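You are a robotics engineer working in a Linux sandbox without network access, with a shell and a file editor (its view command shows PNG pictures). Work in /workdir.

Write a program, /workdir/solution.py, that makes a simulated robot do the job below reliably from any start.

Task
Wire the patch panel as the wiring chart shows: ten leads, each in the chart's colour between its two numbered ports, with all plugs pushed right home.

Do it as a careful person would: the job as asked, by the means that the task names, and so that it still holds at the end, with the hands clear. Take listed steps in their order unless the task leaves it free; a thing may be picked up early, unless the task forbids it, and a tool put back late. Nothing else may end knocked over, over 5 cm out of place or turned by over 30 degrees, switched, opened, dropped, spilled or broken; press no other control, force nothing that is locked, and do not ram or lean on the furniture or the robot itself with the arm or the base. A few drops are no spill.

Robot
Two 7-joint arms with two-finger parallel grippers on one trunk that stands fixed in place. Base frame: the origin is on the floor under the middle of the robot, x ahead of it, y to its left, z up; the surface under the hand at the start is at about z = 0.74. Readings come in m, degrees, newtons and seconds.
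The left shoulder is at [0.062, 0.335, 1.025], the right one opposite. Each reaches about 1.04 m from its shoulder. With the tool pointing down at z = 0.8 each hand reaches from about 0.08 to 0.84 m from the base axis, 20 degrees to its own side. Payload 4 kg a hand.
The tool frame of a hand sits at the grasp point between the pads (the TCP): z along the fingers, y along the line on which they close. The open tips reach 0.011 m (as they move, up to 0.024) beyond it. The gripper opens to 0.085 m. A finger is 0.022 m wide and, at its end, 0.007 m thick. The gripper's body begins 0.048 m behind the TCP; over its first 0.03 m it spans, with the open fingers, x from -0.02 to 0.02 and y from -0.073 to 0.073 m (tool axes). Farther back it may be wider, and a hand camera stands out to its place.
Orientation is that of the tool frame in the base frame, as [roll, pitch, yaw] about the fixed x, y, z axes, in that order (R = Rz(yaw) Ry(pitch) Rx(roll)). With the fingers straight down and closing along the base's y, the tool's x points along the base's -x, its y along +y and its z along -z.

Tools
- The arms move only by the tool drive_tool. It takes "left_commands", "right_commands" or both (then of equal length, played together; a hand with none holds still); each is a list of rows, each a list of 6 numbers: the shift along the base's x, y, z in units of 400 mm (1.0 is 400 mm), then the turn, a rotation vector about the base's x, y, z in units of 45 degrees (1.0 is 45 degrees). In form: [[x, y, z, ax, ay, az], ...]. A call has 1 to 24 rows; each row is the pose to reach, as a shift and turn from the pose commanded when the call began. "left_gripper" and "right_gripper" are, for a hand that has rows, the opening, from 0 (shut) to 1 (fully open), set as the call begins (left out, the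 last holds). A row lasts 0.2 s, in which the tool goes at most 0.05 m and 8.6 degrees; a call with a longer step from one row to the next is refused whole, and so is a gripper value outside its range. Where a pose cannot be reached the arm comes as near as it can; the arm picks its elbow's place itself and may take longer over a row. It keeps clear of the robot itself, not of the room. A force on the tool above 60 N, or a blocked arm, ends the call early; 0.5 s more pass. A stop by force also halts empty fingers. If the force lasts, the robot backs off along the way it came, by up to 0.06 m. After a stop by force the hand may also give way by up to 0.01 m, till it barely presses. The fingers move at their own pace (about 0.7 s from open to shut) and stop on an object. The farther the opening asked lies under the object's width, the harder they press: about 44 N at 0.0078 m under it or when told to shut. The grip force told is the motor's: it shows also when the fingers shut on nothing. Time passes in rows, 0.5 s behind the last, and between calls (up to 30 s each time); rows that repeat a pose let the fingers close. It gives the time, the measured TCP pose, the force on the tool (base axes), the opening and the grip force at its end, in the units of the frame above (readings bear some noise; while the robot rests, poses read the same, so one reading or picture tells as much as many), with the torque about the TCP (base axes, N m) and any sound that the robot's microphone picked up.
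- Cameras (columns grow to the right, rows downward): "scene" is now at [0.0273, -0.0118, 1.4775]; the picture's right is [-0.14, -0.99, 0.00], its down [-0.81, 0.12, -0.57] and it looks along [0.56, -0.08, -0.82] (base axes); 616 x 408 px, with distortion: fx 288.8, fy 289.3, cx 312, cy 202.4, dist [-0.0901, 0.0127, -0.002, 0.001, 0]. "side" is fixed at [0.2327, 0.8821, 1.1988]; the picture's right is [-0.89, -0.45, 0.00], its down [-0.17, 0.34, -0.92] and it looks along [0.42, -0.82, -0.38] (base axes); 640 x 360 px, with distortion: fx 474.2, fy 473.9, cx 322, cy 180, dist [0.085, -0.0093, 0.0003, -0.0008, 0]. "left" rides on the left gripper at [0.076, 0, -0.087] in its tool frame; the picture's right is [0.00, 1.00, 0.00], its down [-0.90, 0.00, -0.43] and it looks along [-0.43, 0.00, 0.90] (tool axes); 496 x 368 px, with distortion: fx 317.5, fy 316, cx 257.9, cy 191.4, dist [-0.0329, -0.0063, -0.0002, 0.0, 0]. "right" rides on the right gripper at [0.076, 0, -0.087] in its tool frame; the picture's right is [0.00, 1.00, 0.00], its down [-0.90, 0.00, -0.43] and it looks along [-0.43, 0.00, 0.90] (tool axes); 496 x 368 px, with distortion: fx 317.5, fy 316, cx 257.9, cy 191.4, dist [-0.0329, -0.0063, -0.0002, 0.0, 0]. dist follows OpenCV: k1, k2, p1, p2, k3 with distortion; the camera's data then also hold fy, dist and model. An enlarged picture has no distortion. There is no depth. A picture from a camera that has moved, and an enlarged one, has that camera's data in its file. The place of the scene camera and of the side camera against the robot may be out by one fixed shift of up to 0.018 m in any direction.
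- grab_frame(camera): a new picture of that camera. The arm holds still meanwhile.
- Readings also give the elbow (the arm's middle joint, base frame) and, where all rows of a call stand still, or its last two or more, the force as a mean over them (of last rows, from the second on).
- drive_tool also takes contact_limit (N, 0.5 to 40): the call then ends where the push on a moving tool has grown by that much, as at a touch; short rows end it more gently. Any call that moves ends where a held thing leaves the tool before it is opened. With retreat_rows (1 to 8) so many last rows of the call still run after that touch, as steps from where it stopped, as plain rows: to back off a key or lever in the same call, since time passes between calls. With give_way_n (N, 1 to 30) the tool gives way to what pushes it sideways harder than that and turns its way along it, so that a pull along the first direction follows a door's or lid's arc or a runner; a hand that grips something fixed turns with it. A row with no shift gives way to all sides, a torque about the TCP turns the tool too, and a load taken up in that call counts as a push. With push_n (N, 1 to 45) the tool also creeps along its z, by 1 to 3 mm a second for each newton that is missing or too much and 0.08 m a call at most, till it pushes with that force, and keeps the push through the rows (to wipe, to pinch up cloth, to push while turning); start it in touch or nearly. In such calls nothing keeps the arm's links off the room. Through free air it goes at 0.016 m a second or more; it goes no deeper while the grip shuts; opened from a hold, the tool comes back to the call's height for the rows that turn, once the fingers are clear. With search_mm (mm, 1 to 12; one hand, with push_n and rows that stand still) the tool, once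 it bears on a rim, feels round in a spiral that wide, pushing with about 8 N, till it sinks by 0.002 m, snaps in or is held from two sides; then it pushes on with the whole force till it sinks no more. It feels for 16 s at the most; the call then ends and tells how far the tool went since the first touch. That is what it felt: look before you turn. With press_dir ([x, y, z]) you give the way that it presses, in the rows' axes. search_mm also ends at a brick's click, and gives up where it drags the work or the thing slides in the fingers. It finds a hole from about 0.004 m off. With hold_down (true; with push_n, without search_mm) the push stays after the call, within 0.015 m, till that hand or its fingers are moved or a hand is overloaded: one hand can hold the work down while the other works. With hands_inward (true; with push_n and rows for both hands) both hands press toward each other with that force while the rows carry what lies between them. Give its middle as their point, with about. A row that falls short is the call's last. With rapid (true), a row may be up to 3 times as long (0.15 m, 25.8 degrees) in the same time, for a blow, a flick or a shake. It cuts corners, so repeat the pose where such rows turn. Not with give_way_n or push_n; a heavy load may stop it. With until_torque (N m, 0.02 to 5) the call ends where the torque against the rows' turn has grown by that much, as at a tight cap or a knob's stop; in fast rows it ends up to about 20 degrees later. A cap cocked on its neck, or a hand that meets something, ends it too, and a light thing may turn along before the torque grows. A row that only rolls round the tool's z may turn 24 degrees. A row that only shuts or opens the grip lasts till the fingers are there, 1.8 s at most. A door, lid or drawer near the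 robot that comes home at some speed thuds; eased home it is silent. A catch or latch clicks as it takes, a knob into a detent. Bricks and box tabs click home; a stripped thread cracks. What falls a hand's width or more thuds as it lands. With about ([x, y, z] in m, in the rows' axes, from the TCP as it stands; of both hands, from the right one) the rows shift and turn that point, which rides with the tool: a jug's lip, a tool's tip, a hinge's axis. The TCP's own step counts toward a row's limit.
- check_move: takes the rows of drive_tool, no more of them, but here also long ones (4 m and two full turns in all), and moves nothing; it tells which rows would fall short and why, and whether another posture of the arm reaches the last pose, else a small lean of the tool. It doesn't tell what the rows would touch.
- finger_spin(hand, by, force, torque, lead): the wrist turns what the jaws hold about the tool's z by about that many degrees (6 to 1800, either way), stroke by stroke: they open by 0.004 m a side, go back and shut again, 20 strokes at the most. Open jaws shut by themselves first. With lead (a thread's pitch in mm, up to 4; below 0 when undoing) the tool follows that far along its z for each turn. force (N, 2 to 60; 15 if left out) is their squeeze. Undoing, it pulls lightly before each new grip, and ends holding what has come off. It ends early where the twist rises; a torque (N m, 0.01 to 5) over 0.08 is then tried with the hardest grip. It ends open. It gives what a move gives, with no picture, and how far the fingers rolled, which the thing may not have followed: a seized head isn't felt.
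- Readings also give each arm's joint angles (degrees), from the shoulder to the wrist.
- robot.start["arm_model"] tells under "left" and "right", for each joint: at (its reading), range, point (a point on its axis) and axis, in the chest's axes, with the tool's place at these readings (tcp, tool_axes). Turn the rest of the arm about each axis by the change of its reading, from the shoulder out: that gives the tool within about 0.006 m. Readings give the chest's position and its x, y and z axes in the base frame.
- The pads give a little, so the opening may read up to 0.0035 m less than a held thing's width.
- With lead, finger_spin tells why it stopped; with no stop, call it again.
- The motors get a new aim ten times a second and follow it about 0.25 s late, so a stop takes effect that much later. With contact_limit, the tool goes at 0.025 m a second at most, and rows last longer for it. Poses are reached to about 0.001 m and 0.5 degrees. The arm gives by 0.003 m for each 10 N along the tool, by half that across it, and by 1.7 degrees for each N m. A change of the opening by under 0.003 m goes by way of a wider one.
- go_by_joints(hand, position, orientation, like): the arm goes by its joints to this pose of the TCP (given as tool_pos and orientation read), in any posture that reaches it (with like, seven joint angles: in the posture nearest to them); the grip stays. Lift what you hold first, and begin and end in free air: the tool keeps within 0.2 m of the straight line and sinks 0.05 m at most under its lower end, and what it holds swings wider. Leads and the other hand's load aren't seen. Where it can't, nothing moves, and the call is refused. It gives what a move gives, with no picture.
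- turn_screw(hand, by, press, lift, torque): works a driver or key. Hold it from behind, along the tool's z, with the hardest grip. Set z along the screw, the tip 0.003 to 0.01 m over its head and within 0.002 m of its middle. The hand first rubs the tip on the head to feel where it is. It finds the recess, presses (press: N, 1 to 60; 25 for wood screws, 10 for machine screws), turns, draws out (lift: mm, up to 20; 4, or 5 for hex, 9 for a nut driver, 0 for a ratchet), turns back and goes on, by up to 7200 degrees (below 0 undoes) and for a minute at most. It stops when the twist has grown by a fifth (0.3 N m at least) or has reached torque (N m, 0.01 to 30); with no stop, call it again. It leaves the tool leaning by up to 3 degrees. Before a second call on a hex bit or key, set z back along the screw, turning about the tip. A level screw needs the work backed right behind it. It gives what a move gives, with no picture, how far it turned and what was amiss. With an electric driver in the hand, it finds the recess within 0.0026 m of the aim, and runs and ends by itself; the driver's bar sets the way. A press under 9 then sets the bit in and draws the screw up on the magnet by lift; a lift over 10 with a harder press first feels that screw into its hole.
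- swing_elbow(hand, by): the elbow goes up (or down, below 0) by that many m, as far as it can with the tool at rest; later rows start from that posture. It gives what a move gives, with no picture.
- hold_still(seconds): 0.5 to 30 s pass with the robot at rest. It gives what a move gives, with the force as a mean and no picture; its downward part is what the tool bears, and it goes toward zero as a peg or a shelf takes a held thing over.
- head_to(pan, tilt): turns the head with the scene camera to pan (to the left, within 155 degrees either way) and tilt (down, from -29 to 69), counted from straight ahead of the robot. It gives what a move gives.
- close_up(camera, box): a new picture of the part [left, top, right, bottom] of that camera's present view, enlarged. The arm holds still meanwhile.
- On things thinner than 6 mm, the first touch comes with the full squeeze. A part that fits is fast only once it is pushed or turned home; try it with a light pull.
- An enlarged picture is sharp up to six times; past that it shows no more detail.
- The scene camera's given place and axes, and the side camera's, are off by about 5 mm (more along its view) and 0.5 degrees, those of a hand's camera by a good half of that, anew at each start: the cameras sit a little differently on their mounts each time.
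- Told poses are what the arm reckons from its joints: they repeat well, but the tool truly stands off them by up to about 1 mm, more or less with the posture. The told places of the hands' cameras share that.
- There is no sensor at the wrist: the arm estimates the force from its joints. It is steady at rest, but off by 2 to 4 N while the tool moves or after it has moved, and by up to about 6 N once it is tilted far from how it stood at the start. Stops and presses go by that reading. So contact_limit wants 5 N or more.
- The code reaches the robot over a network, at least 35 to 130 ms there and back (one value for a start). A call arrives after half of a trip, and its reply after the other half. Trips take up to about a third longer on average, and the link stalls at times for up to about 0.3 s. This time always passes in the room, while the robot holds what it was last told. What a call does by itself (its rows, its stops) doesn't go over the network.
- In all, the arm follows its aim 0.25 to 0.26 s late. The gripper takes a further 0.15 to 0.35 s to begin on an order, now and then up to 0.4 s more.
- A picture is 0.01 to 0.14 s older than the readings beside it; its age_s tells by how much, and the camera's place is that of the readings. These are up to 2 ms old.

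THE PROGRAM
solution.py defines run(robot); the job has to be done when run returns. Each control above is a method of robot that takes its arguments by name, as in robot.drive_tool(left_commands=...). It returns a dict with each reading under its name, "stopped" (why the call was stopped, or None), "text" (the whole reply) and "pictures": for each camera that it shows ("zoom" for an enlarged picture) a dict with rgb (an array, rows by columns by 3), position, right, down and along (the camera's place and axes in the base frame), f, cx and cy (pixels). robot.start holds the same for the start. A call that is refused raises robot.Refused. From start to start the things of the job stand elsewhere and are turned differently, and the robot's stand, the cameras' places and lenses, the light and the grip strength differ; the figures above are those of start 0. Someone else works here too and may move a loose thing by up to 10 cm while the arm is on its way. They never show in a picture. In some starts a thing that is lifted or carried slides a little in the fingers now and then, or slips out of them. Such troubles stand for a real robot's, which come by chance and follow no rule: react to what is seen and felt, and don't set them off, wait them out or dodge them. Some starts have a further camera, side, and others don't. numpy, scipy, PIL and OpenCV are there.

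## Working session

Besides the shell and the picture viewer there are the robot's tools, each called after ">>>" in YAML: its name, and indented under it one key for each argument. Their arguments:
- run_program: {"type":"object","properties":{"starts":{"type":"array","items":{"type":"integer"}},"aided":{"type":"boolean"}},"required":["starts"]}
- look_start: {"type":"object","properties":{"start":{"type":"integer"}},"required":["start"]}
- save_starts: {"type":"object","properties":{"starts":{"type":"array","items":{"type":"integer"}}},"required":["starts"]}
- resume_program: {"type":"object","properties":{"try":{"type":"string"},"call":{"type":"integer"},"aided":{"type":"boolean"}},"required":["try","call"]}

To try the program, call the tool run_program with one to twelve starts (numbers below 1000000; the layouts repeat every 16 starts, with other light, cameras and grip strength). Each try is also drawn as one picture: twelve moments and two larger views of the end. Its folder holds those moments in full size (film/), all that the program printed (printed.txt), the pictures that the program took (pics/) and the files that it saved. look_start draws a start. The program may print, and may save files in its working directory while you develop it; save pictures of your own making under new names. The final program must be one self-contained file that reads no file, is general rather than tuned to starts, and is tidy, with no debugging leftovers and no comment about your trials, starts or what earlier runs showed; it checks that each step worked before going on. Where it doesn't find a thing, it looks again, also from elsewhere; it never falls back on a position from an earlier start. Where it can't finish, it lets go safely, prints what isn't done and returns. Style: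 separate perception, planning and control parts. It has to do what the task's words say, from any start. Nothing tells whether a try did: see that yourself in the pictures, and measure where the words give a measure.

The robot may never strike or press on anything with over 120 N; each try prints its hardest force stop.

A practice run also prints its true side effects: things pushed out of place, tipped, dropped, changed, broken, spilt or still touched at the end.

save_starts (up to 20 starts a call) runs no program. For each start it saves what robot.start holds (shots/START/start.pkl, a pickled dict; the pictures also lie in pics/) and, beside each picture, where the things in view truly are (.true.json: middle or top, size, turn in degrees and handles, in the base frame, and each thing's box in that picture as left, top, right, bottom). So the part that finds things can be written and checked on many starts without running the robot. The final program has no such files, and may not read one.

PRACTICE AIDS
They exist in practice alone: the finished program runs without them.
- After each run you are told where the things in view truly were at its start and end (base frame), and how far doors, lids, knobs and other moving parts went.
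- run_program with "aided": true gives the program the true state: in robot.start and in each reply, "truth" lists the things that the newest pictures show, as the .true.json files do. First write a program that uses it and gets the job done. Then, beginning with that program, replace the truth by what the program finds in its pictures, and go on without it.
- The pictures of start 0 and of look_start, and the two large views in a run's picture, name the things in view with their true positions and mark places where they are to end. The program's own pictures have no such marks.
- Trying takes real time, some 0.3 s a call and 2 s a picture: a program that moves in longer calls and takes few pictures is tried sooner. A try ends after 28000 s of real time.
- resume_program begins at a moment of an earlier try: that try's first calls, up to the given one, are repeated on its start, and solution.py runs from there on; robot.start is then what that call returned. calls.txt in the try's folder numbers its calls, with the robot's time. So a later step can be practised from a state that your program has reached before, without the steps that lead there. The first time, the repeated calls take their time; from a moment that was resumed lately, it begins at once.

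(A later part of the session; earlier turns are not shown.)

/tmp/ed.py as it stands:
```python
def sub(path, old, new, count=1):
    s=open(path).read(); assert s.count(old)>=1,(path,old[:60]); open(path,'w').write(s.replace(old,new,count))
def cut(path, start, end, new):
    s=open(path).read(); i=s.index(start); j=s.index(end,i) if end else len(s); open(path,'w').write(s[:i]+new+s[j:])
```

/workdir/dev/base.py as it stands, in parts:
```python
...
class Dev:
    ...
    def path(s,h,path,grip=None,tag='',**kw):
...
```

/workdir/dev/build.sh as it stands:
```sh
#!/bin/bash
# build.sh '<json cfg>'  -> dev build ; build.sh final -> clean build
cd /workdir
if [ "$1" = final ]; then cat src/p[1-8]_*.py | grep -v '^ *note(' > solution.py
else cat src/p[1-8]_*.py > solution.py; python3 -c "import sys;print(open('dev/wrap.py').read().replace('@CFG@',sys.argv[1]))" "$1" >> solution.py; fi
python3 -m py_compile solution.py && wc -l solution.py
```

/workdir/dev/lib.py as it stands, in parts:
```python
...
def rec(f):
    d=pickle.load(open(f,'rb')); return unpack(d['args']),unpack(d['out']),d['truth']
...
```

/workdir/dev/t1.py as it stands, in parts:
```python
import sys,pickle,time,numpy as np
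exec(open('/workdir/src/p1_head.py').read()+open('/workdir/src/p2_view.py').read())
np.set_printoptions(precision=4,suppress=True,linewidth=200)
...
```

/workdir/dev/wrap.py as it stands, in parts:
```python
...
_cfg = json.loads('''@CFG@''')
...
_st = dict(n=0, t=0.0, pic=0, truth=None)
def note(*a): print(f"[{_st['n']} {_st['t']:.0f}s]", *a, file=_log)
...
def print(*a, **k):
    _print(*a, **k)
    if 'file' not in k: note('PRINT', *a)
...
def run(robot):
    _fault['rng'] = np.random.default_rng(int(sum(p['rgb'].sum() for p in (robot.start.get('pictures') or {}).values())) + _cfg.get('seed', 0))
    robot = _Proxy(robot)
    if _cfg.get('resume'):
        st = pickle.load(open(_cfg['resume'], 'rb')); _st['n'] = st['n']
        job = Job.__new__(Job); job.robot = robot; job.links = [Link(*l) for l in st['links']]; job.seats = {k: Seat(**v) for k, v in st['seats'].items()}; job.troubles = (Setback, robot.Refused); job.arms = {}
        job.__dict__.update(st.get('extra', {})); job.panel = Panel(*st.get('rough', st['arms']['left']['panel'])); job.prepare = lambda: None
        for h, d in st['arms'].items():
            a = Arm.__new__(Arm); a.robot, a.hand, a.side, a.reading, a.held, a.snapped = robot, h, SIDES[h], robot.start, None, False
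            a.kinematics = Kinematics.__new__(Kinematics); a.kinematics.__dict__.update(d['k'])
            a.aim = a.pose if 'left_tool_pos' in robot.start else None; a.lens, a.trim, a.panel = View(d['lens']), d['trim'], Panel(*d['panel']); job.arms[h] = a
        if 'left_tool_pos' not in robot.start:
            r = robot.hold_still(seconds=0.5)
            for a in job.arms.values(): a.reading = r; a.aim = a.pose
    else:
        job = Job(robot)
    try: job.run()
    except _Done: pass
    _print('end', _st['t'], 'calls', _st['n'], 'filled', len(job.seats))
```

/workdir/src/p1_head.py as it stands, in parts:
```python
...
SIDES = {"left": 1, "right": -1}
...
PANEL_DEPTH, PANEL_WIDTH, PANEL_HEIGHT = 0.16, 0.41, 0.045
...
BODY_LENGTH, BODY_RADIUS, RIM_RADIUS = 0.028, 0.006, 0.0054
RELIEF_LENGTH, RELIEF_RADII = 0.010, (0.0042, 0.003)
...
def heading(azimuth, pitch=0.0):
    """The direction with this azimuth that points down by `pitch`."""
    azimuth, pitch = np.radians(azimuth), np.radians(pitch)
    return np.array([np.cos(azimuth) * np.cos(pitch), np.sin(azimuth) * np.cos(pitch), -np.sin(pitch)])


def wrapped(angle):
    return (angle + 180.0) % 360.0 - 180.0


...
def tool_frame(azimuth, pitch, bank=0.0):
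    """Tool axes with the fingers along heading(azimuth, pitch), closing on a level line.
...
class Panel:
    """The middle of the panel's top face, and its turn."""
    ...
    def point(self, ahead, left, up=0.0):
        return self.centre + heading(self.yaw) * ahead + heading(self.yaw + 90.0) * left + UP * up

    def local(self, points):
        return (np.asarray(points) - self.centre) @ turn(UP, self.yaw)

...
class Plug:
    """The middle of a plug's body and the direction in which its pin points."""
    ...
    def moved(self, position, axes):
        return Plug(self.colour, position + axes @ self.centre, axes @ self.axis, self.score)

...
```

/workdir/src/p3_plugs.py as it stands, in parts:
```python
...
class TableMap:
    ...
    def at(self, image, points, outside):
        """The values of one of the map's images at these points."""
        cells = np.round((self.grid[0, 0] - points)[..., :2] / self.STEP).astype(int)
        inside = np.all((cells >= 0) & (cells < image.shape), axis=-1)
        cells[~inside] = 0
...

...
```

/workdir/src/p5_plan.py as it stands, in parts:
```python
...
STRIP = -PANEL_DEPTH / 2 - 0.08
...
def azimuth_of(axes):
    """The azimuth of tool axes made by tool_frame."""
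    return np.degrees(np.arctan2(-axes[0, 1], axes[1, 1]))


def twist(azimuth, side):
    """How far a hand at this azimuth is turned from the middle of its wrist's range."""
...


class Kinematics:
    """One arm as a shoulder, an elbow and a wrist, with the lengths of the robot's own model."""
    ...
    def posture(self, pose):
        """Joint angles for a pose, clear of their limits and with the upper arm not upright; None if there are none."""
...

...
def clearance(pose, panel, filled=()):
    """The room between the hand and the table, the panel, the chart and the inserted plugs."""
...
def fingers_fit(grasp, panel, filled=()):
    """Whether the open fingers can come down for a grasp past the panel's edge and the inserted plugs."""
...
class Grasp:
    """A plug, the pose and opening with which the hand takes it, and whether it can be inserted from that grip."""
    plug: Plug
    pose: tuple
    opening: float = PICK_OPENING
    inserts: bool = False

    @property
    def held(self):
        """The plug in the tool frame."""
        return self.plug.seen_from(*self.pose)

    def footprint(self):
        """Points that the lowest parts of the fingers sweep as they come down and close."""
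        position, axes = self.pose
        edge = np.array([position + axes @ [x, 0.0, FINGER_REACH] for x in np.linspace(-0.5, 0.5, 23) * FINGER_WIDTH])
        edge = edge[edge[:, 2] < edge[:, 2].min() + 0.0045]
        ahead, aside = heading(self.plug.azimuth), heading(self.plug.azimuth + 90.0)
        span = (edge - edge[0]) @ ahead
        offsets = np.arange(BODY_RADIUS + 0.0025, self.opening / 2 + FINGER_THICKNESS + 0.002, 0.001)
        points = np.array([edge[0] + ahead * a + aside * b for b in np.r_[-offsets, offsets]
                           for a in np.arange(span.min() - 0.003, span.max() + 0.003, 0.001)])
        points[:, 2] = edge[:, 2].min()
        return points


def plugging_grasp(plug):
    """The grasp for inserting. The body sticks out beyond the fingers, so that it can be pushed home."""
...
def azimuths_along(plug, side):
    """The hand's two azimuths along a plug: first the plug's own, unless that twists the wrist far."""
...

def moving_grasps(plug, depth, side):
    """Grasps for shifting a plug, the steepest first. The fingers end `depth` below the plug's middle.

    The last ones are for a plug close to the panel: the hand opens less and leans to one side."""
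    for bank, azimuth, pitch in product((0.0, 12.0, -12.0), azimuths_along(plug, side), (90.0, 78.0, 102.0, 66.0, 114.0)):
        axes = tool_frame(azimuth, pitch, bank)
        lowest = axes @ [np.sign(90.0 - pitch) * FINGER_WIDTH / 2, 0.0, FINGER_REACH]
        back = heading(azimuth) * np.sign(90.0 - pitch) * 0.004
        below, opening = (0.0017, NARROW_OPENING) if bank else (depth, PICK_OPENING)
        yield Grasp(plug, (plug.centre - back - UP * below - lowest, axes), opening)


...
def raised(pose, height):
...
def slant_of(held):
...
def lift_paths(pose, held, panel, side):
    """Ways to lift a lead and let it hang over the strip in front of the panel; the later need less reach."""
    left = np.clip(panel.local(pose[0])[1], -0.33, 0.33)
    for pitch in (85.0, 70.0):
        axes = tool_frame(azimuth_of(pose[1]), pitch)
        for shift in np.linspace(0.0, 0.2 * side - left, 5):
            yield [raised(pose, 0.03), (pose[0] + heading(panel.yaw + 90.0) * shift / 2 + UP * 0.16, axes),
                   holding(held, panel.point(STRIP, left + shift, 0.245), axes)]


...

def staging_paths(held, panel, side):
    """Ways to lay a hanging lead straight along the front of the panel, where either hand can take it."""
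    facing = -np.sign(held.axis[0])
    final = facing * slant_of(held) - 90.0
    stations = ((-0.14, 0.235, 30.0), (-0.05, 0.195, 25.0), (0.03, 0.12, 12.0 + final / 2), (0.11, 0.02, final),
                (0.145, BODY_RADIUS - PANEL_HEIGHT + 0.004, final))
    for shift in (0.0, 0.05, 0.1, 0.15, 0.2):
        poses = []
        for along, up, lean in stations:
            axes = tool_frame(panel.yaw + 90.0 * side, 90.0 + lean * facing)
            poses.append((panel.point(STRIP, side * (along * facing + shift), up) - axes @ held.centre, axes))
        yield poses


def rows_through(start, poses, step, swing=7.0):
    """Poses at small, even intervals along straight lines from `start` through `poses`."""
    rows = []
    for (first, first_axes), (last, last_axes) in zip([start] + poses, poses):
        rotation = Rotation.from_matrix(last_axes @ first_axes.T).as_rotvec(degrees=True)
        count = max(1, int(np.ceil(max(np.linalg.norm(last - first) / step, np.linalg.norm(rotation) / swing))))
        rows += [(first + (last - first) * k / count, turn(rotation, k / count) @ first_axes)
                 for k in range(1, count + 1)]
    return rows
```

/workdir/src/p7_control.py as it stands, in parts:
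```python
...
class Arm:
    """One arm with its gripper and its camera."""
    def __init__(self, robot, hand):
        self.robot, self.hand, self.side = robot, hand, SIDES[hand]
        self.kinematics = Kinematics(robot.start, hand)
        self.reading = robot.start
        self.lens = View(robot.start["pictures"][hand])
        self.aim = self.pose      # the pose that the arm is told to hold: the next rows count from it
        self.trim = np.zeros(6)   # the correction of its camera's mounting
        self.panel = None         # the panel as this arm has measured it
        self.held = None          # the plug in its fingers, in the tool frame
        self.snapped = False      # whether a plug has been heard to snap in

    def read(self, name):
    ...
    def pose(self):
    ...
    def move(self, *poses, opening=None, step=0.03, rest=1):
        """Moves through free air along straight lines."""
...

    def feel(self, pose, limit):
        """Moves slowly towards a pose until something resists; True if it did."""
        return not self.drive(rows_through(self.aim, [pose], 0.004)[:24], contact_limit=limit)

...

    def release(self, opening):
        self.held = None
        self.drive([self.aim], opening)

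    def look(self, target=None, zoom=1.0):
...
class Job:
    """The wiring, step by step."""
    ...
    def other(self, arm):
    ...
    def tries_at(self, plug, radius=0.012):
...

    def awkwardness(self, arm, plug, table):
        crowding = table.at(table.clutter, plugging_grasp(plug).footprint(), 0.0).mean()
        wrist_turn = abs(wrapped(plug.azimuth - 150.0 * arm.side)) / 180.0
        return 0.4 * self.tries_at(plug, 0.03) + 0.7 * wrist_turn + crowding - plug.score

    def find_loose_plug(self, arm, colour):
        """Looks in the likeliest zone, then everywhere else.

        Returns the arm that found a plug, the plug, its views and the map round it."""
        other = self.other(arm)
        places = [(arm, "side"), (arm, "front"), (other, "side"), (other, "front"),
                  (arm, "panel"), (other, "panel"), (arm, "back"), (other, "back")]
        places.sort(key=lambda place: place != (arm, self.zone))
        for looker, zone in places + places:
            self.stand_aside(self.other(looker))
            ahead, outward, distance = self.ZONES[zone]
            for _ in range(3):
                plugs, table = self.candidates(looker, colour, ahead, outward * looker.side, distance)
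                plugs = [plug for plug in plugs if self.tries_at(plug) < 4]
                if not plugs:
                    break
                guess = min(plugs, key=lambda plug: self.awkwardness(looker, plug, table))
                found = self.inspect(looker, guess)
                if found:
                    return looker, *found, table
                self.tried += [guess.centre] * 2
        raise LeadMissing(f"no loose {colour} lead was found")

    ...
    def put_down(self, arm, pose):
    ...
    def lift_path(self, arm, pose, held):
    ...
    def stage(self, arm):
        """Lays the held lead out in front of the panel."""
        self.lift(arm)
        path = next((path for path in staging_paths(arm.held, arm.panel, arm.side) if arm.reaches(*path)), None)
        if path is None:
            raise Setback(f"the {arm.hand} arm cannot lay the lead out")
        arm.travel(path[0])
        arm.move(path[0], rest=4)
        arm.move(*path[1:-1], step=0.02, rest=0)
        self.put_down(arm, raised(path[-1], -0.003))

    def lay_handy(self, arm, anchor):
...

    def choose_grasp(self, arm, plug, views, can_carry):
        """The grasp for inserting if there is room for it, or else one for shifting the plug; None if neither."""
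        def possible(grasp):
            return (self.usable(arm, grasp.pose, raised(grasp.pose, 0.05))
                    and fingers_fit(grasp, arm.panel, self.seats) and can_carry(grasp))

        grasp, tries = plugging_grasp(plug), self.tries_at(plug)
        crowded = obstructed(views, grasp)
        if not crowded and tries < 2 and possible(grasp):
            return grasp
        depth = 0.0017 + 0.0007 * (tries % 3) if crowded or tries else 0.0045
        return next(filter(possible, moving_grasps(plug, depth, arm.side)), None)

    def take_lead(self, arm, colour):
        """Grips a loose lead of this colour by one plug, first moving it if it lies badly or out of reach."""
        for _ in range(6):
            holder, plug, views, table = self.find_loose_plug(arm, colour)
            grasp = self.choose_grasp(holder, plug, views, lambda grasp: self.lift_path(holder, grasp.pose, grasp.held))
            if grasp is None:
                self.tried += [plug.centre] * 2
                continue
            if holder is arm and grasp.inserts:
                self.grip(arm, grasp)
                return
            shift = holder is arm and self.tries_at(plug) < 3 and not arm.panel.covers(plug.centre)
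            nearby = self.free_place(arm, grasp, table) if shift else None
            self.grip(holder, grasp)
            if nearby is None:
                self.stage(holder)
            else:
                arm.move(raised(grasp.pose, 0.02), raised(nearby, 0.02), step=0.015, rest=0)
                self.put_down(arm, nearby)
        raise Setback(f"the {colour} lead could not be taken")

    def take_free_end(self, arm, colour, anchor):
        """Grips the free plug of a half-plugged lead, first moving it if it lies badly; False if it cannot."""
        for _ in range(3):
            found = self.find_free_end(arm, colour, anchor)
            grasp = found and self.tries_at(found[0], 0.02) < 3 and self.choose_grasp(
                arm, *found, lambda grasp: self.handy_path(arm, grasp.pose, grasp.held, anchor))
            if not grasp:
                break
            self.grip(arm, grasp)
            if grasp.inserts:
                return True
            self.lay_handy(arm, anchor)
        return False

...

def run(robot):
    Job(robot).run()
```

View /workdir/viz/m.png

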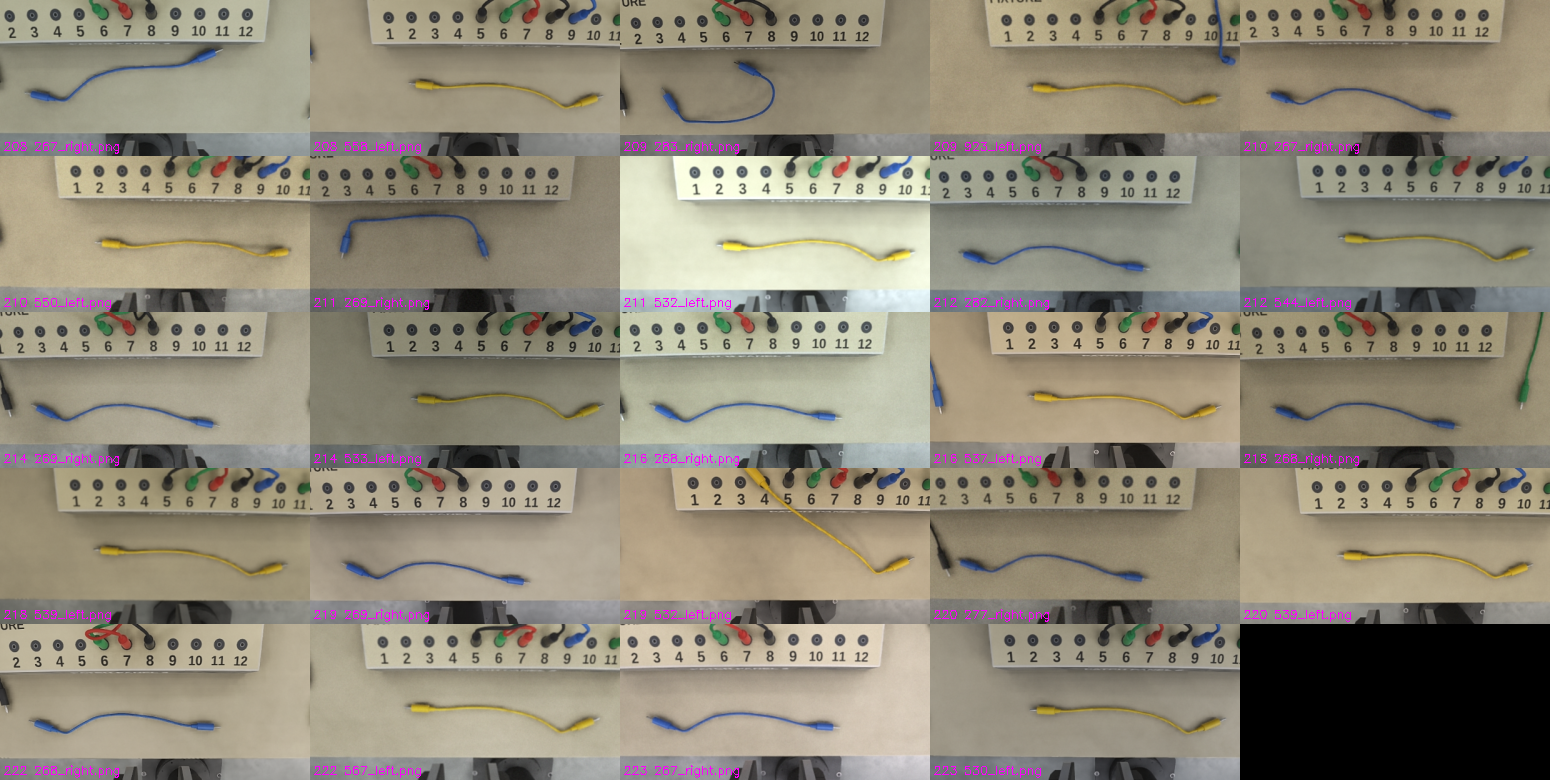

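```bash
cd /workdir; cp -r src /tmp/src_v5; cat > /tmp/e.py <<'E'
exec(open('/workdir/dev/ed.py').read())
P1,P3,P5,P7='src/p1_head.py','src/p3_plugs.py','src/p5_plan.py','src/p7_control.py'
sub(P1,'''    @property
    def tip(self):''','''    @property
    def neck(self):
        """Where the cable of a hanging lead has bent away from the plug."""
        return self.rear - self.axis * 3 * RELIEF_LENGTH

    @property
    def tip(self):''')
sub(P5,'def moving_grasps(plug, depth, side):','def moving_grasps(plug, depth, azimuths):')
sub(P5,'azimuths_along(plug, side), (90.0, 78.0','azimuths, (90.0, 78.0')
sub(P5,'''        axes = tool_frame(azimuth_of(pose[1]), pitch)
        for shift in np.linspace(0.0, 0.2 * side - left, 5):
''','''        axes = tool_frame(azimuth_of(pose[1]), pitch)
        up = 0.275 + (axes @ (held.tip - held.neck))[2]
        for shift in np.linspace(0.0, 0.2 * side - left, 5):
''')
sub(P5,'left + shift, 0.245), axes)]','left + shift, up), axes)]')
cut(P5,'def staging_paths(','def rows_through(','''def staging_paths(held, panel, side):
    """Ways to draw a hanging lead straight along the front of the panel, with the held plug's pin leading."""
    facing = -np.sign(held.axis[0])
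    level = 90.0 + facing * (facing * slant_of(held) - 90.0)
    stations = ((-0.21, 0.26), (-0.14, 0.22), (-0.05, 0.18), (0.04, 0.105), (0.085, 0.015),
                (0.10, BODY_RADIUS - PANEL_HEIGHT + 0.001))
    for shift, lean in product((0.0, 0.05, 0.1, 0.15, 0.2), (135.0, 115.0)):
        poses = []
        for (along, up), share in zip(stations, (1.0, 0.9, 0.7, 0.35, 0.0, 0.0)):
            axes = tool_frame(panel.yaw + 90.0 * side, level + (lean - level) * share)
            poses.append((panel.point(STRIP, side * (along * facing + shift), up) - axes @ held.neck, axes))
        yield poses


''')
sub(P7,'''        self.snapped = False      # whether''','''        self.let_go = None        # where it last let go of a loose plug
        self.snapped = False      # whether''')
sub(P7,'''    def release(self, opening):
        self.held = None
''','''    def release(self, opening):
        if self.held is not None:
            self.let_go, self.held = self.held.moved(*self.pose).centre, None
''')
cut(P7,'    def awkwardness(','    def find_loose_plug','''    def awkwardness(self, arm, plug, table):
        """Low for the plug that is best to take.

        A cable keeps a kink behind a plug that has been held, and that plug would land badly as the free end."""
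        crowding = table.at(table.clutter, plugging_grasp(plug).footprint(), 0.0).mean()
        wrist_turn = abs(wrapped(plug.azimuth - 150.0 * arm.side)) / 180.0
        held_before = twist(plug.azimuth, arm.side) < 120.0 and any(
            each.let_go is not None and np.linalg.norm((plug.centre - each.let_go)[:2]) < 0.04
            for each in self.arms.values())
        return 0.4 * self.tries_at(plug, 0.03) + 0.7 * wrist_turn + crowding - 0.6 * held_before - plug.score

''')
sub(P7,'''        arm.move(path[0], rest=4)
        arm.move(*path[1:-1], step=0.02, rest=0)
        self.put_down(arm, raised(path[-1], -0.003))
''','''        arm.move(path[0], rest=0)
        arm.settle()
        arm.move(*path[1:-1], step=0.02, rest=0)
        self.put_down(arm, path[-1])
''')
sub(P7,'''    def feel(self, pose, limit):''','''    def settle(self):
        """Lets a hanging lead stop swinging."""
        self.reading = self.robot.hold_still(seconds=4.0)

    def feel(self, pose, limit):''')
cut(P7,'    def choose_grasp(','        def possible(','''    def choose_grasp(self, arm, plug, views, can_carry, handing_over=False):
        """The grasp for inserting if there is room for it, or else one for shifting the plug; None if neither.

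        To hand a lead over, the hand faces the cable: it can then put the plug down pointing to the other arm."""
''')
sub(P7,'''        if not crowded and tries < 2 and possible(grasp):''','''        if not handing_over and not crowded and tries < 2 and possible(grasp):''')
sub(P7,'''        return next(filter(possible, moving_grasps(plug, depth, arm.side)), None)''','''        azimuths = (plug.azimuth + 180.0, plug.azimuth) if handing_over else azimuths_along(plug, arm.side)
        return next(filter(possible, moving_grasps(plug, depth, azimuths)), None)''')
sub(P7,'''            grasp = self.choose_grasp(holder, plug, views, lambda grasp: self.lift_path(holder, grasp.pose, grasp.held))
''','''            grasp = self.choose_grasp(holder, plug, views, lambda grasp: self.lift_path(holder, grasp.pose, grasp.held),
                                      handing_over=holder is not arm)
''')
sub(P7,'if holder is arm and grasp.inserts:','if grasp.inserts:')
W='dev/wrap.py'
sub(W,'def run(robot):','''_flp = Job.find_loose_plug
def _flp2(s, arm, colour):
    r = _flp(s, s.other(arm) if _cfg.get('swap') and s.zone == 'side' and not s.tried else arm, colour)
    note('found by', r[0].hand, 'zone', s.zone, 'local', r[0].panel.local(r[1].centre), 'az', round(r[1].azimuth)); return r
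Job.find_loose_plug = _flp2
_grip = Job.grip
def _grip2(s, arm, g):
    note('grip', arm.hand, 'inserts', g.inserts, 'slant', round(slant_of(g.held)), 'bank', round(np.degrees(np.arcsin(g.pose[1][2, 1])))); _grip(s, arm, g)
Job.grip = _grip2
_settle = Arm.settle
def _settle2(s):
    if not _cfg.get('swing'): return _settle(s)
    t0 = _st['t']; out = []
    for wait in (0, 0, 0, 1.2, 0, 0, 1.5, 0, 0):
        if wait: s.robot.hold_still(seconds=wait)
        r = s.robot.grab_frame(camera='scene')
        c = [np.array(t['centre']) for t in r.get('truth') or [] if t['name'] == s.held.colour + ' plug']
        c = [x for x in c if 0.755 < x[2] < 0.95 and np.linalg.norm((x - s.pose[0])[:2]) < 0.16 and abs(x[2] - 0.797) > 0.0005]
        if not c: break
        out.append(f"{_st['t'] - t0:.1f}s {((c[0] - s.held.moved(*s.pose).neck) * 1000).round().astype(int).tolist()}")
    note('swing', *out)
    if not out: _settle(s)
Arm.settle = _settle2
def run(robot):''')
sub(W,"a.held, a.snapped = robot, h, SIDES[h], robot.start, None, False","a.held, a.snapped = robot, h, SIDES[h], robot.start, None, False; a.let_go = None")
E
python3 /tmp/e.py; cat > /tmp/t.py <<'E'
exec(open('/workdir/dev/lib.py').read())
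import collections
start=pickle.load(open(sorted(glob.glob('shots/*/start.pkl'))[0],'rb'))
K={h:Kinematics(start,h) for h in SIDES}
for hand,side in SIDES.items():
  for px in (0.477,0.53,0.58,0.63):
    row=[]
    for py in (-0.02,0.03,0.08,0.13,0.18):
        panel=Panel(np.array([px,py,0.785]),0.0); s=''
        plug=Plug('red',np.array([0.45,0.4*side,0.746]),heading(180))
        for g in (next(moving_grasps(plug,0.0045,[0.0])),next(moving_grasps(plug,0.0045,[180.0])),plugging_grasp(plug)):
            i=next((i for i,p in enumerate(staging_paths(g.held,panel,side)) if all(K[hand].posture(q) is not None for q in p)),'x')
            s+=str(i)
        g=next(moving_grasps(plug,0.0045,[0.0]))
        p=next(p for p in staging_paths(g.held,panel,side) if all(K[hand].posture(q) is not None for q in p))
        o=K['left' if hand=='right' else 'right']; put=g.held.moved(*p[-1]); pg=plugging_grasp(put)
        row.append(s+' clr%.3f recv %s'%(min(clearance(q,panel) for q in p),o.posture(pg.pose) is not None))
    print(hand,px,row)
print(put,[np.round(K[hand].posture(q)) for q in p])
# opposite-azimuth grasps of the side leads
cnt=collections.Counter()
for f in glob.glob('runs/019_*/*_measure_lying_plug.pkl'):
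    a,plug,_=rec(f); panel=a[2]; y=panel.local(plug.centre)[1]
    if abs(y)<0.24 or plug.pitch>8: continue
    hand='left' if y>0 else 'right'; k=K[hand]
    ok=lambda *ps: all(k.posture(p) is not None for p in ps)
    i=next((i for i,g in enumerate(moving_grasps(plug,0.0045,(plug.azimuth+180,plug.azimuth))) if ok(g.pose,raised(g.pose,0.05)) and clearance(g.pose,panel)>0 and fingers_fit(g,panel) and any(ok(*p) for p in lift_paths(g.pose,g.held,panel,SIDES[hand]))),None)
    cnt[hand,i]+=1
    if i is None or i>4: print(hand,plug.centre,round(plug.azimuth),i)
print(cnt)
E
python3 /tmp/t.py
```

```text
left 0.477 ['000 clr0.034 recv True', '000 clr0.034 recv True', '000 clr0.034 recv True', '000 clr0.034 recv True', '040 clr0.034 recv True']
left 0.53 ['000 clr0.034 recv True', '000 clr0.034 recv True', '000 clr0.034 recv True', '000 clr0.034 recv True', '000 clr0.034 recv True']
left 0.58 ['000 clr0.034 recv True', '000 clr0.034 recv True', '000 clr0.034 recv True', '000 clr0.034 recv True', '000 clr0.034 recv True']
left 0.63 ['000 clr0.034 recv True', '000 clr0.034 recv True', '000 clr0.034 recv True', '000 clr0.034 recv True', '000 clr0.034 recv True']
right 0.477 ['000 clr0.034 recv True', '000 clr0.034 recv True', '000 clr0.034 recv True', '000 clr0.034 recv True', '000 clr0.034 recv True']
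right 0.53 ['000 clr0.034 recv True', '000 clr0.034 recv True', '000 clr0.034 recv True', '000 clr0.034 recv True', '200 clr0.034 recv True']
right 0.58 ['000 clr0.034 recv True', '000 clr0.034 recv True', '000 clr0.034 recv True', '000 clr0.034 recv True', '200 clr0.034 recv True']
right 0.63 ['000 clr0.034 recv True', '000 clr0.034 recv True', '000 clr0.034 recv True', '200 clr0.034 recv True', '400 clr0.034 recv True']
Plug(colour='red', centre=array([0.47 , 0.224, 0.747]), axis=array([ 0.,  1., -0.]), score=0.0) [array([-49.,  38., -83.,  96.,  -3.,  56.,  67.]), array([-33.,  36., -75.,  97.,   2.,  48.,  58.]), array([ -6.,  37., -60.,  90.,  11.,  47.,  43.]), array([ 26.,  47., -39.,  69.,  21.,  59.,  29.]), array([ 45.,  65., -29.,  42.,  27.,  77.,  26.]), array([ 46.,  71., -28.,  39.,  28.,  74.,  26.])]
right [ 0.5059 -0.1878  0.7455] -146 5
Counter({('right', 0): 52, ('left', 0): 51, ('right', 2): 2, ('left', 2): 1, ('right', 5): 1})
```

```bash
cd /workdir; python3 - <<'E'
exec(open('/workdir/dev/ed.py').read())
sub('src/p5_plan.py','    level = 90.0 + facing * (facing * slant_of(held) - 90.0)\n','    level = slant_of(held) % 180.0\n')
E
dev/build.sh '{"scene":1,"swap":1,"swing":1}'
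```

```text
1812 solution.py
```

>>> run_program:
  starts: [208,209,211,219,223,218]
  aided: true

```text
start 208: the program ran to its end; ended at 1603 s after 947 calls; force stops 0; side effects: none; picture: runs/023_start208/film.png
truly, at the start (base frame, m): red patch lead middle [0.598, -0.266, 0.743]; red plug middle [0.744, -0.276, 0.746], turned -97.0 degrees; red plug middle [0.454, -0.24, 0.746], turned -97.0 degrees; blue patch lead middle [0.638, 0.359, 0.743]; blue plug middle [0.781, 0.387, 0.746], turned -76.0 degrees; blue plug middle [0.498, 0.316, 0.746], turned -76.0 degrees; yellow patch lead middle [0.577, -0.495, 0.743]; yellow plug middle [0.723, -0.488, 0.746], turned -91.0 degrees; yellow plug middle [0.431, -0.485, 0.746], turned -91.0 degrees; black patch lead middle [0.597, 0.213, 0.743]; black plug middle [0.743, 0.215, 0.746], turned -86.0 degrees; black plug middle [0.452, 0.194, 0.746], turned -86.0 degrees; green patch lead middle [0.542, -0.364, 0.744]; green plug middle [0.662, -0.299, 0.746], turned -47.0 degrees; green plug middle [0.403, -0.351, 0.746], turned -103.0 degrees; red patch lead middle [0.649, 0.433, 0.743]
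truly, at the end (base frame, m): red patch lead middle [0.579, 0.117, 0.87]; red plug middle [0.533, 0.124, 0.797], turned 73.0 degrees; red plug middle [0.623, 0.156, 0.797], turned 148.0 degrees; blue patch lead middle [0.575, -0.093, 0.869]; blue plug middle [0.533, -0.1, 0.797], turned 126.0 degrees; blue plug middle [0.623, -0.132, 0.797], turned 15.0 degrees; yellow patch lead middle [0.581, 0.051, 0.868]; yellow plug middle [0.533, 0.06, 0.797], turned 69.0 degrees; yellow plug middle [0.623, 0.092, 0.797], turned 148.0 degrees; black patch lead middle [0.582, -0.053, 0.862]; black plug middle [0.533, -0.068, 0.797], turned 115.0 degrees; black plug middle [0.623, -0.1, 0.797], turned 15.0 degrees; green patch lead middle [0.579, -0.043, 0.869]; green plug middle [0.533, -0.004, 0.797], turned 54.0 degrees; green plug middle [0.623, -0.036, 0.797], turned 179.0 degrees; red patch lead middle [0.591, -0.015, 0.851]
All ten leads are wired and pushed home.
end 1602.7 calls 947 filled 20

start 209: the program ran to its end; ended at 2576 s after 1553 calls; force stops 0; side effects: none; picture: runs/023_start209/film.png
truly, at the start (base frame, m): red patch lead middle [0.553, -0.12, 0.743]; red plug middle [0.699, -0.122, 0.746], turned -94.0 degrees; red plug middle [0.408, -0.101, 0.746], turned -94.0 degrees; blue patch lead middle [0.622, 0.474, 0.743]; blue plug middle [0.767, 0.456, 0.746], turned -94.0 degrees; blue plug middle [0.476, 0.475, 0.746], turned -94.0 degrees; yellow patch lead middle [0.595, -0.334, 0.743]; yellow plug middle [0.74, -0.32, 0.746], turned -88.0 degrees; yellow plug middle [0.449, -0.332, 0.746], turned -88.0 degrees; black patch lead middle [0.557, 0.364, 0.743]; black plug middle [0.704, 0.36, 0.746], turned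 -88.0 degrees; black plug middle [0.412, 0.351, 0.746], turned -88.0 degrees; green patch lead middle [0.588, -0.223, 0.743]; green plug middle [0.734, -0.216, 0.746], turned -90.0 degrees; green plug middle [0.442, -0.215, 0.746], turned -90.0 degrees; red patch lead middle [0.659, 0.575, 0.743]
truly, at the end (base frame, m): red patch lead middle [0.582, 0.263, 0.868]; red plug middle [0.533, 0.274, 0.797], turned 56.0 degrees; red plug middle [0.623, 0.306, 0.797], turned 165.0 degrees; blue patch lead middle [0.579, 0.063, 0.864]; blue plug middle [0.533, 0.05, 0.797], turned 128.0 degrees; blue plug middle [0.623, 0.018, 0.797], turned 1.0 degrees; yellow patch lead middle [0.553, -0.08, 0.816]; yellow plug middle [0.469, -0.057, 0.746], turned -136.0 degrees; yellow plug middle [0.623, -0.046, 0.797], turned -12.0 degrees; black patch lead middle [0.582, 0.099, 0.86]; black plug middle [0.533, 0.082, 0.797], turned 122.0 degrees; black plug middle [0.623, 0.05, 0.797], turned 1.0 degrees; green patch lead middle [0.576, 0.106, 0.869]; green plug middle [0.533, 0.146, 0.797], turned 64.0 degrees; green plug middle [0.623, 0.114, 0.797], turned 164.0 degrees; red patch lead middle [0.589, 0.135, 0.852]
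yellow lead, TESTER 12 to FIXTURE 12: the free plug cannot be taken where it lies, so the lead is laid anew
yellow lead, TESTER 12 to FIXTURE 12: the free plug cannot be taken where it lies, so the lead is laid anew
yellow lead, TESTER 12 to FIXTURE 12: the free plug cannot be taken where it lies, so the lead is laid anew
yellow lead, TESTER 12 to FIXTURE 12: the free plug cannot be taken where it lies, so the lead is laid anew
yellow lead, TESTER 12 to FIXTURE 12: the free plug cannot be taken where it lies, so the lead is laid anew
yellow lead, TESTER 12 to FIXTURE 12: the free plug cannot be taken where it lies, so the lead is laid anew
yellow lead, TESTER 12 to FIXTURE 12: the free plug cannot be taken where it lies, so the lead is laid anew
yellow lead, TESTER 12 to FIXTURE 12: the free plug cannot be taken where it lies, so the lead is laid anew
yellow lead, TESTER 12 to FIXTURE 12: the free plug cannot be taken where it lies, so the lead is laid anew
yellow lead, TESTER 12 to FIXTURE 12: the fingers did not get down to the plug
yellow lead, TESTER 12 to FIXTURE 12: the fingers did not get down to the plug
black lead, TESTER 5 to FIXTURE 5: the right arm fell short of its aim
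yellow lead, TESTER 3 to FIXTURE 4: the right arm was stopped (stopped (right hand): the held thing left the tool)
Not done: yellow lead, TESTER 12 to FIXTURE 12.
end 2576.2 calls 1552 filled 19

start 211: the program ran to its end; ended at 1860 s after 1106 calls; force stops 0; side effects: none; picture: runs/023_start211/film.png
truly, at the start (base frame, m): red patch lead middle [0.518, -0.152, 0.743]; red plug middle [0.662, -0.176, 0.746], turned -102.0 degrees; red plug middle [0.381, -0.104, 0.746], turned -109.0 degrees; blue patch lead middle [0.563, 0.426, 0.743]; blue plug middle [0.708, 0.409, 0.746], turned -93.0 degrees; blue plug middle [0.417, 0.426, 0.746], turned -93.0 degrees; yellow patch lead middle [0.554, -0.352, 0.743]; yellow plug middle [0.7, -0.355, 0.746], turned -94.0 degrees; yellow plug middle [0.409, -0.333, 0.746], turned -94.0 degrees; black patch lead middle [0.584, 0.348, 0.743]; black plug middle [0.729, 0.335, 0.746], turned -92.0 degrees; black plug middle [0.438, 0.34, 0.746], turned -87.0 degrees; green patch lead middle [0.605, -0.278, 0.743]; green plug middle [0.751, -0.264, 0.746], turned -88.0 degrees; green plug middle [0.459, -0.276, 0.746], turned -88.0 degrees; red patch lead middle [0.581, 0.549, 0.743]
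truly, at the end (base frame, m): red patch lead middle [0.534, 0.211, 0.865]; red plug middle [0.483, 0.224, 0.797], turned 54.0 degrees; red plug middle [0.573, 0.256, 0.797], turned -179.0 degrees; blue patch lead middle [0.53, 0.01, 0.869]; blue plug middle [0.483, 0.0, 0.797], turned 124.0 degrees; blue plug middle [0.573, -0.032, 0.797], turned 18.0 degrees; yellow patch lead middle [0.529, 0.152, 0.87]; yellow plug middle [0.483, 0.16, 0.797], turned 71.0 degrees; yellow plug middle [0.573, 0.192, 0.797], turned 144.0 degrees; black patch lead middle [0.529, 0.046, 0.863]; black plug middle [0.483, 0.032, 0.797], turned 120.0 degrees; black plug middle [0.573, 0.0, 0.797], turned 17.0 degrees; green patch lead middle [0.523, 0.058, 0.87]; green plug middle [0.483, 0.096, 0.797], turned 71.0 degrees; green plug middle [0.573, 0.064, 0.797], turned 147.0 degrees; red patch lead middle [0.535, 0.082, 0.859]
green lead, TESTER 11 to FIXTURE 11: the fingers did not get down to the plug
green lead, TESTER 11 to FIXTURE 11: the fingers did not get down to the plug
green lead, TESTER 11 to FIXTURE 11: the fingers did not get down to the plug
green lead, TESTER 11 to FIXTURE 11: the free plug cannot be taken where it lies, so the lead is laid anew
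green lead, TESTER 11 to FIXTURE 11: the fingers did not get down to the plug
green lead, TESTER 11 to FIXTURE 11: the fingers did not get down to the plug
green lead, TESTER 11 to FIXTURE 11: the fingers did not get down to the plug
green lead, TESTER 11 to FIXTURE 11: the free plug cannot be taken where it lies, so the lead is laid anew
green lead, TESTER 11 to FIXTURE 11: the free plug cannot be taken where it lies, so the lead is laid anew
green lead, TESTER 11 to FIXTURE 11: the fingers did not get down to the plug
green lead, TESTER 11 to FIXTURE 11: the fingers did not get down to the plug
Not done: green lead, TESTER 11 to FIXTURE 11.
end 1859.8 calls 1105 filled 19

start 219: the program ran to its end; ended at 2710 s after 1661 calls; force stops 0; side effects: none; picture: runs/023_start219/film.png
truly, at the start (base frame, m): red patch lead middle [0.443, -0.216, 0.743]; red plug middle [0.589, -0.227, 0.746], turned -98.0 degrees; red plug middle [0.3, -0.188, 0.746], turned -98.0 degrees; blue patch lead middle [0.494, 0.379, 0.743]; blue plug middle [0.64, 0.369, 0.746], turned -91.0 degrees; blue plug middle [0.348, 0.373, 0.746], turned -91.0 degrees; yellow patch lead middle [0.509, -0.446, 0.743]; yellow plug middle [0.651, -0.41, 0.746], turned -79.0 degrees; yellow plug middle [0.364, -0.466, 0.746], turned -79.0 degrees; black patch lead middle [0.554, 0.316, 0.743]; black plug middle [0.699, 0.333, 0.746], turned -80.0 degrees; black plug middle [0.411, 0.282, 0.746], turned -80.0 degrees; green patch lead middle [0.551, -0.323, 0.743]; green plug middle [0.697, -0.332, 0.746], turned -96.0 degrees; green plug middle [0.407, -0.297, 0.746], turned -97.0 degrees; red patch lead middle [0.477, 0.505, 0.743]
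truly, at the end (base frame, m): red patch lead middle [0.48, 0.165, 0.869]; red plug middle [0.433, 0.174, 0.797], turned 73.0 degrees; red plug middle [0.523, 0.206, 0.797], turned 155.0 degrees; blue patch lead middle [0.481, -0.035, 0.862]; blue plug middle [0.433, -0.049, 0.797], turned 125.0 degrees; blue plug middle [0.523, -0.082, 0.797], turned -1.0 degrees; yellow patch lead middle [0.435, -0.167, 0.8]; yellow plug middle [0.313, -0.225, 0.75], turned 103.0 degrees; yellow plug middle [0.523, -0.146, 0.797], turned 26.0 degrees; black patch lead middle [0.479, -0.005, 0.865]; black plug middle [0.433, -0.018, 0.797], turned 128.0 degrees; black plug middle [0.523, -0.05, 0.797], turned 8.0 degrees; green patch lead middle [0.476, 0.009, 0.871]; green plug middle [0.433, 0.046, 0.797], turned 62.0 degrees; green plug middle [0.523, 0.014, 0.797], turned 160.0 degrees; red patch lead middle [0.488, 0.034, 0.851]
yellow lead, TESTER 12 to FIXTURE 12: the free plug cannot be taken where it lies, so the lead is laid anew
yellow lead, TESTER 12 to FIXTURE 12: the free plug cannot be taken where it lies, so the lead is laid anew
yellow lead, TESTER 12 to FIXTURE 12: the free plug cannot be taken where it lies, so the lead is laid anew
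yellow lead, TESTER 12 to FIXTURE 12: the free plug cannot be taken where it lies, so the lead is laid anew
yellow lead, TESTER 12 to FIXTURE 12: the free plug cannot be taken where it lies, so the lead is laid anew
yellow lead, TESTER 12 to FIXTURE 12: the free plug cannot be taken where it lies, so the lead is laid anew
yellow lead, TESTER 12 to FIXTURE 12: the free plug cannot be taken where it lies, so the lead is laid anew
yellow lead, TESTER 12 to FIXTURE 12: the free plug cannot be taken where it lies, so the lead is laid anew
yellow lead, TESTER 12 to FIXTURE 12: the free plug cannot be taken where it lies, so the lead is laid anew
yellow lead, TESTER 12 to FIXTURE 12: the free plug cannot be taken where it lies, so the lead is laid anew
yellow lead, TESTER 12 to FIXTURE 12: the plug has slid too far in the fingers
red lead, TESTER 1 to FIXTURE 2: the fingers did not get down to the plug
red lead, TESTER 1 to FIXTURE 2: the fingers did not get down to the plug
Not done: yellow lead, TESTER 12 to FIXTURE 12.
end 2710.0 calls 1661 filled 19

start 223: the program ran to its end; ended at 1450 s after 906 calls; force stops 0; side effects: none; picture: runs/023_start223/film.png
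truly, at the start (base frame, m): red patch lead middle [0.566, -0.08, 0.743]; red plug middle [0.712, -0.076, 0.746], turned -92.0 degrees; red plug middle [0.421, -0.066, 0.746], turned -92.0 degrees; blue patch lead middle [0.655, 0.513, 0.743]; blue plug middle [0.799, 0.488, 0.746], turned -97.0 degrees; blue plug middle [0.509, 0.522, 0.746], turned -97.0 degrees; yellow patch lead middle [0.535, -0.293, 0.743]; yellow plug middle [0.677, -0.328, 0.746], turned -107.0 degrees; yellow plug middle [0.398, -0.243, 0.746], turned -107.0 degrees; black patch lead middle [0.655, 0.455, 0.743]; black plug middle [0.8, 0.441, 0.746], turned -95.0 degrees; black plug middle [0.509, 0.46, 0.746], turned -102.0 degrees; green patch lead middle [0.662, -0.145, 0.744]; green plug middle [0.802, -0.099, 0.746], turned -79.0 degrees; green plug middle [0.528, -0.204, 0.749], turned -58.0 degrees; red patch lead middle [0.653, 0.605, 0.743]
truly, at the end (base frame, m): red patch lead middle [0.582, 0.314, 0.867]; red plug middle [0.533, 0.324, 0.797], turned 60.0 degrees; red plug middle [0.623, 0.356, 0.797], turned 169.0 degrees; blue patch lead middle [0.578, 0.11, 0.869]; blue plug middle [0.533, 0.101, 0.797], turned 122.0 degrees; blue plug middle [0.623, 0.068, 0.797], turned 18.0 degrees; yellow patch lead middle [0.582, 0.251, 0.868]; yellow plug middle [0.533, 0.26, 0.797], turned 70.0 degrees; yellow plug middle [0.623, 0.292, 0.797], turned 144.0 degrees; black patch lead middle [0.578, 0.143, 0.868]; black plug middle [0.533, 0.132, 0.797], turned 123.0 degrees; black plug middle [0.623, 0.1, 0.797], turned 18.0 degrees; green patch lead middle [0.576, 0.138, 0.833]; green plug middle [0.623, 0.164, 0.797], turned 50.0 degrees; green plug middle [0.533, 0.196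, 0.797], turned -174.0 degrees; red patch lead middle [0.575, 0.172, 0.87]
yellow lead, TESTER 3 to FIXTURE 4: the right arm fell short of its aim
All ten leads are wired and pushed home.
end 1450.0 calls 904 filled 20

start 218: the program ran to its end; ended at 2486 s after 1509 calls; force stops 0; side effects: none; picture: runs/023_start218/film.png
truly, at the start (base frame, m): red patch lead middle [0.605, -0.109, 0.743]; red plug middle [0.751, -0.098, 0.746], turned -89.0 degrees; red plug middle [0.459, -0.102, 0.746], turned -89.0 degrees; blue patch lead middle [0.594, 0.473, 0.743]; blue plug middle [0.74, 0.46, 0.746], turned -92.0 degrees; blue plug middle [0.448, 0.47, 0.746], turned -92.0 degrees; yellow patch lead middle [0.606, -0.331, 0.743]; yellow plug middle [0.752, -0.341, 0.746], turned -97.0 degrees; yellow plug middle [0.462, -0.306, 0.746], turned -97.0 degrees; black patch lead middle [0.64, 0.379, 0.743]; black plug middle [0.786, 0.377, 0.746], turned -87.0 degrees; black plug middle [0.495, 0.364, 0.746], turned -87.0 degrees; green patch lead middle [0.638, -0.142, 0.743]; green plug middle [0.784, -0.134, 0.746], turned -90.0 degrees; green plug middle [0.492, -0.134, 0.746], turned -90.0 degrees; red patch lead middle [0.684, 0.596, 0.743]
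truly, at the end (base frame, m): red patch lead middle [0.645, 0.264, 0.861]; red plug middle [0.583, 0.274, 0.797], turned 126.0 degrees; red plug middle [0.673, 0.306, 0.797], turned 115.0 degrees; blue patch lead middle [0.638, 0.226, 0.857]; blue plug middle [0.583, 0.242, 0.797], turned 62.0 degrees; blue plug middle [0.673, 0.274, 0.797], turned -162.0 degrees; yellow patch lead middle [0.632, 0.219, 0.872]; yellow plug middle [0.583, 0.21, 0.797], turned 63.0 degrees; yellow plug middle [0.673, 0.242, 0.797], turned 157.0 degrees; black patch lead middle [0.612, 0.106, 0.856]; black plug middle [0.583, 0.082, 0.801], turned 99.0 degrees; black plug middle [0.673, 0.05, 0.798], turned 22.0 degrees; green patch lead middle [0.633, 0.133, 0.865]; green plug middle [0.583, 0.146, 0.797], turned 51.0 degrees; green plug middle [0.673, 0.114, 0.797], turned 177.0 degrees; red patch lead middle [0.641, 0.137, 0.843]
yellow lead, TESTER 12 to FIXTURE 12: the free plug cannot be taken where it lies, so the lead is laid anew
yellow lead, TESTER 12 to FIXTURE 12: the fingers did not get down to the plug
yellow lead, TESTER 12 to FIXTURE 12: the fingers did not get down to the plug
yellow lead, TESTER 12 to FIXTURE 12: the free plug cannot be taken where it lies, so the lead is laid anew
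yellow lead, TESTER 12 to FIXTURE 12: the fingers did not get down to the plug
yellow lead, TESTER 12 to FIXTURE 12: the free plug cannot be taken where it lies, so the lead is laid anew
yellow lead, TESTER 12 to FIXTURE 12: the free plug cannot be taken where it lies, so the lead is laid anew
yellow lead, TESTER 12 to FIXTURE 12: the free plug cannot be taken where it lies, so the lead is laid anew
yellow lead, TESTER 12 to FIXTURE 12: the fingers did not close on the plug alone
yellow lead, TESTER 12 to FIXTURE 12: the fingers did not get down to the plug
yellow lead, TESTER 12 to FIXTURE 12: the fingers did not get down to the plug
red lead, TESTER 1 to FIXTURE 2: the fingers did not get down to the plug
red lead, TESTER 1 to FIXTURE 2: the fingers did not get down to the plug
red lead, TESTER 1 to FIXTURE 2: the fingers did not get down to the plug
red lead, TESTER 1 to FIXTURE 2: the fingers did not get down to the plug
red lead, TESTER 1 to FIXTURE 2: the right arm was stopped (stopped in row 3 (right hand): the arm was blocked)
red lead, TESTER 1 to FIXTURE 2: the right arm was stopped (stopped in row 3 (right hand): the arm was blocked)
red lead, TESTER 1 to FIXTURE 2: the right arm was stopped (stopped in row 3 (right hand): the arm was blocked)
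red lead, TESTER 1 to FIXTURE 2: the right arm was stopped (stopped in row 2 (right hand): the arm was blocked)
red lead, TESTER 1 to FIXTURE 2: the right arm was stopped (stopped in row 3 (right hand): the arm was blocked)
red lead, TESTER 1 to FIXTURE 2: the right arm was stopped (stopped in row 3 (right hand): the arm was blocked)
Not done: yellow lead, TESTER 12 to FIXTURE 12.
end 2486.0 calls 1509 filled 19
```

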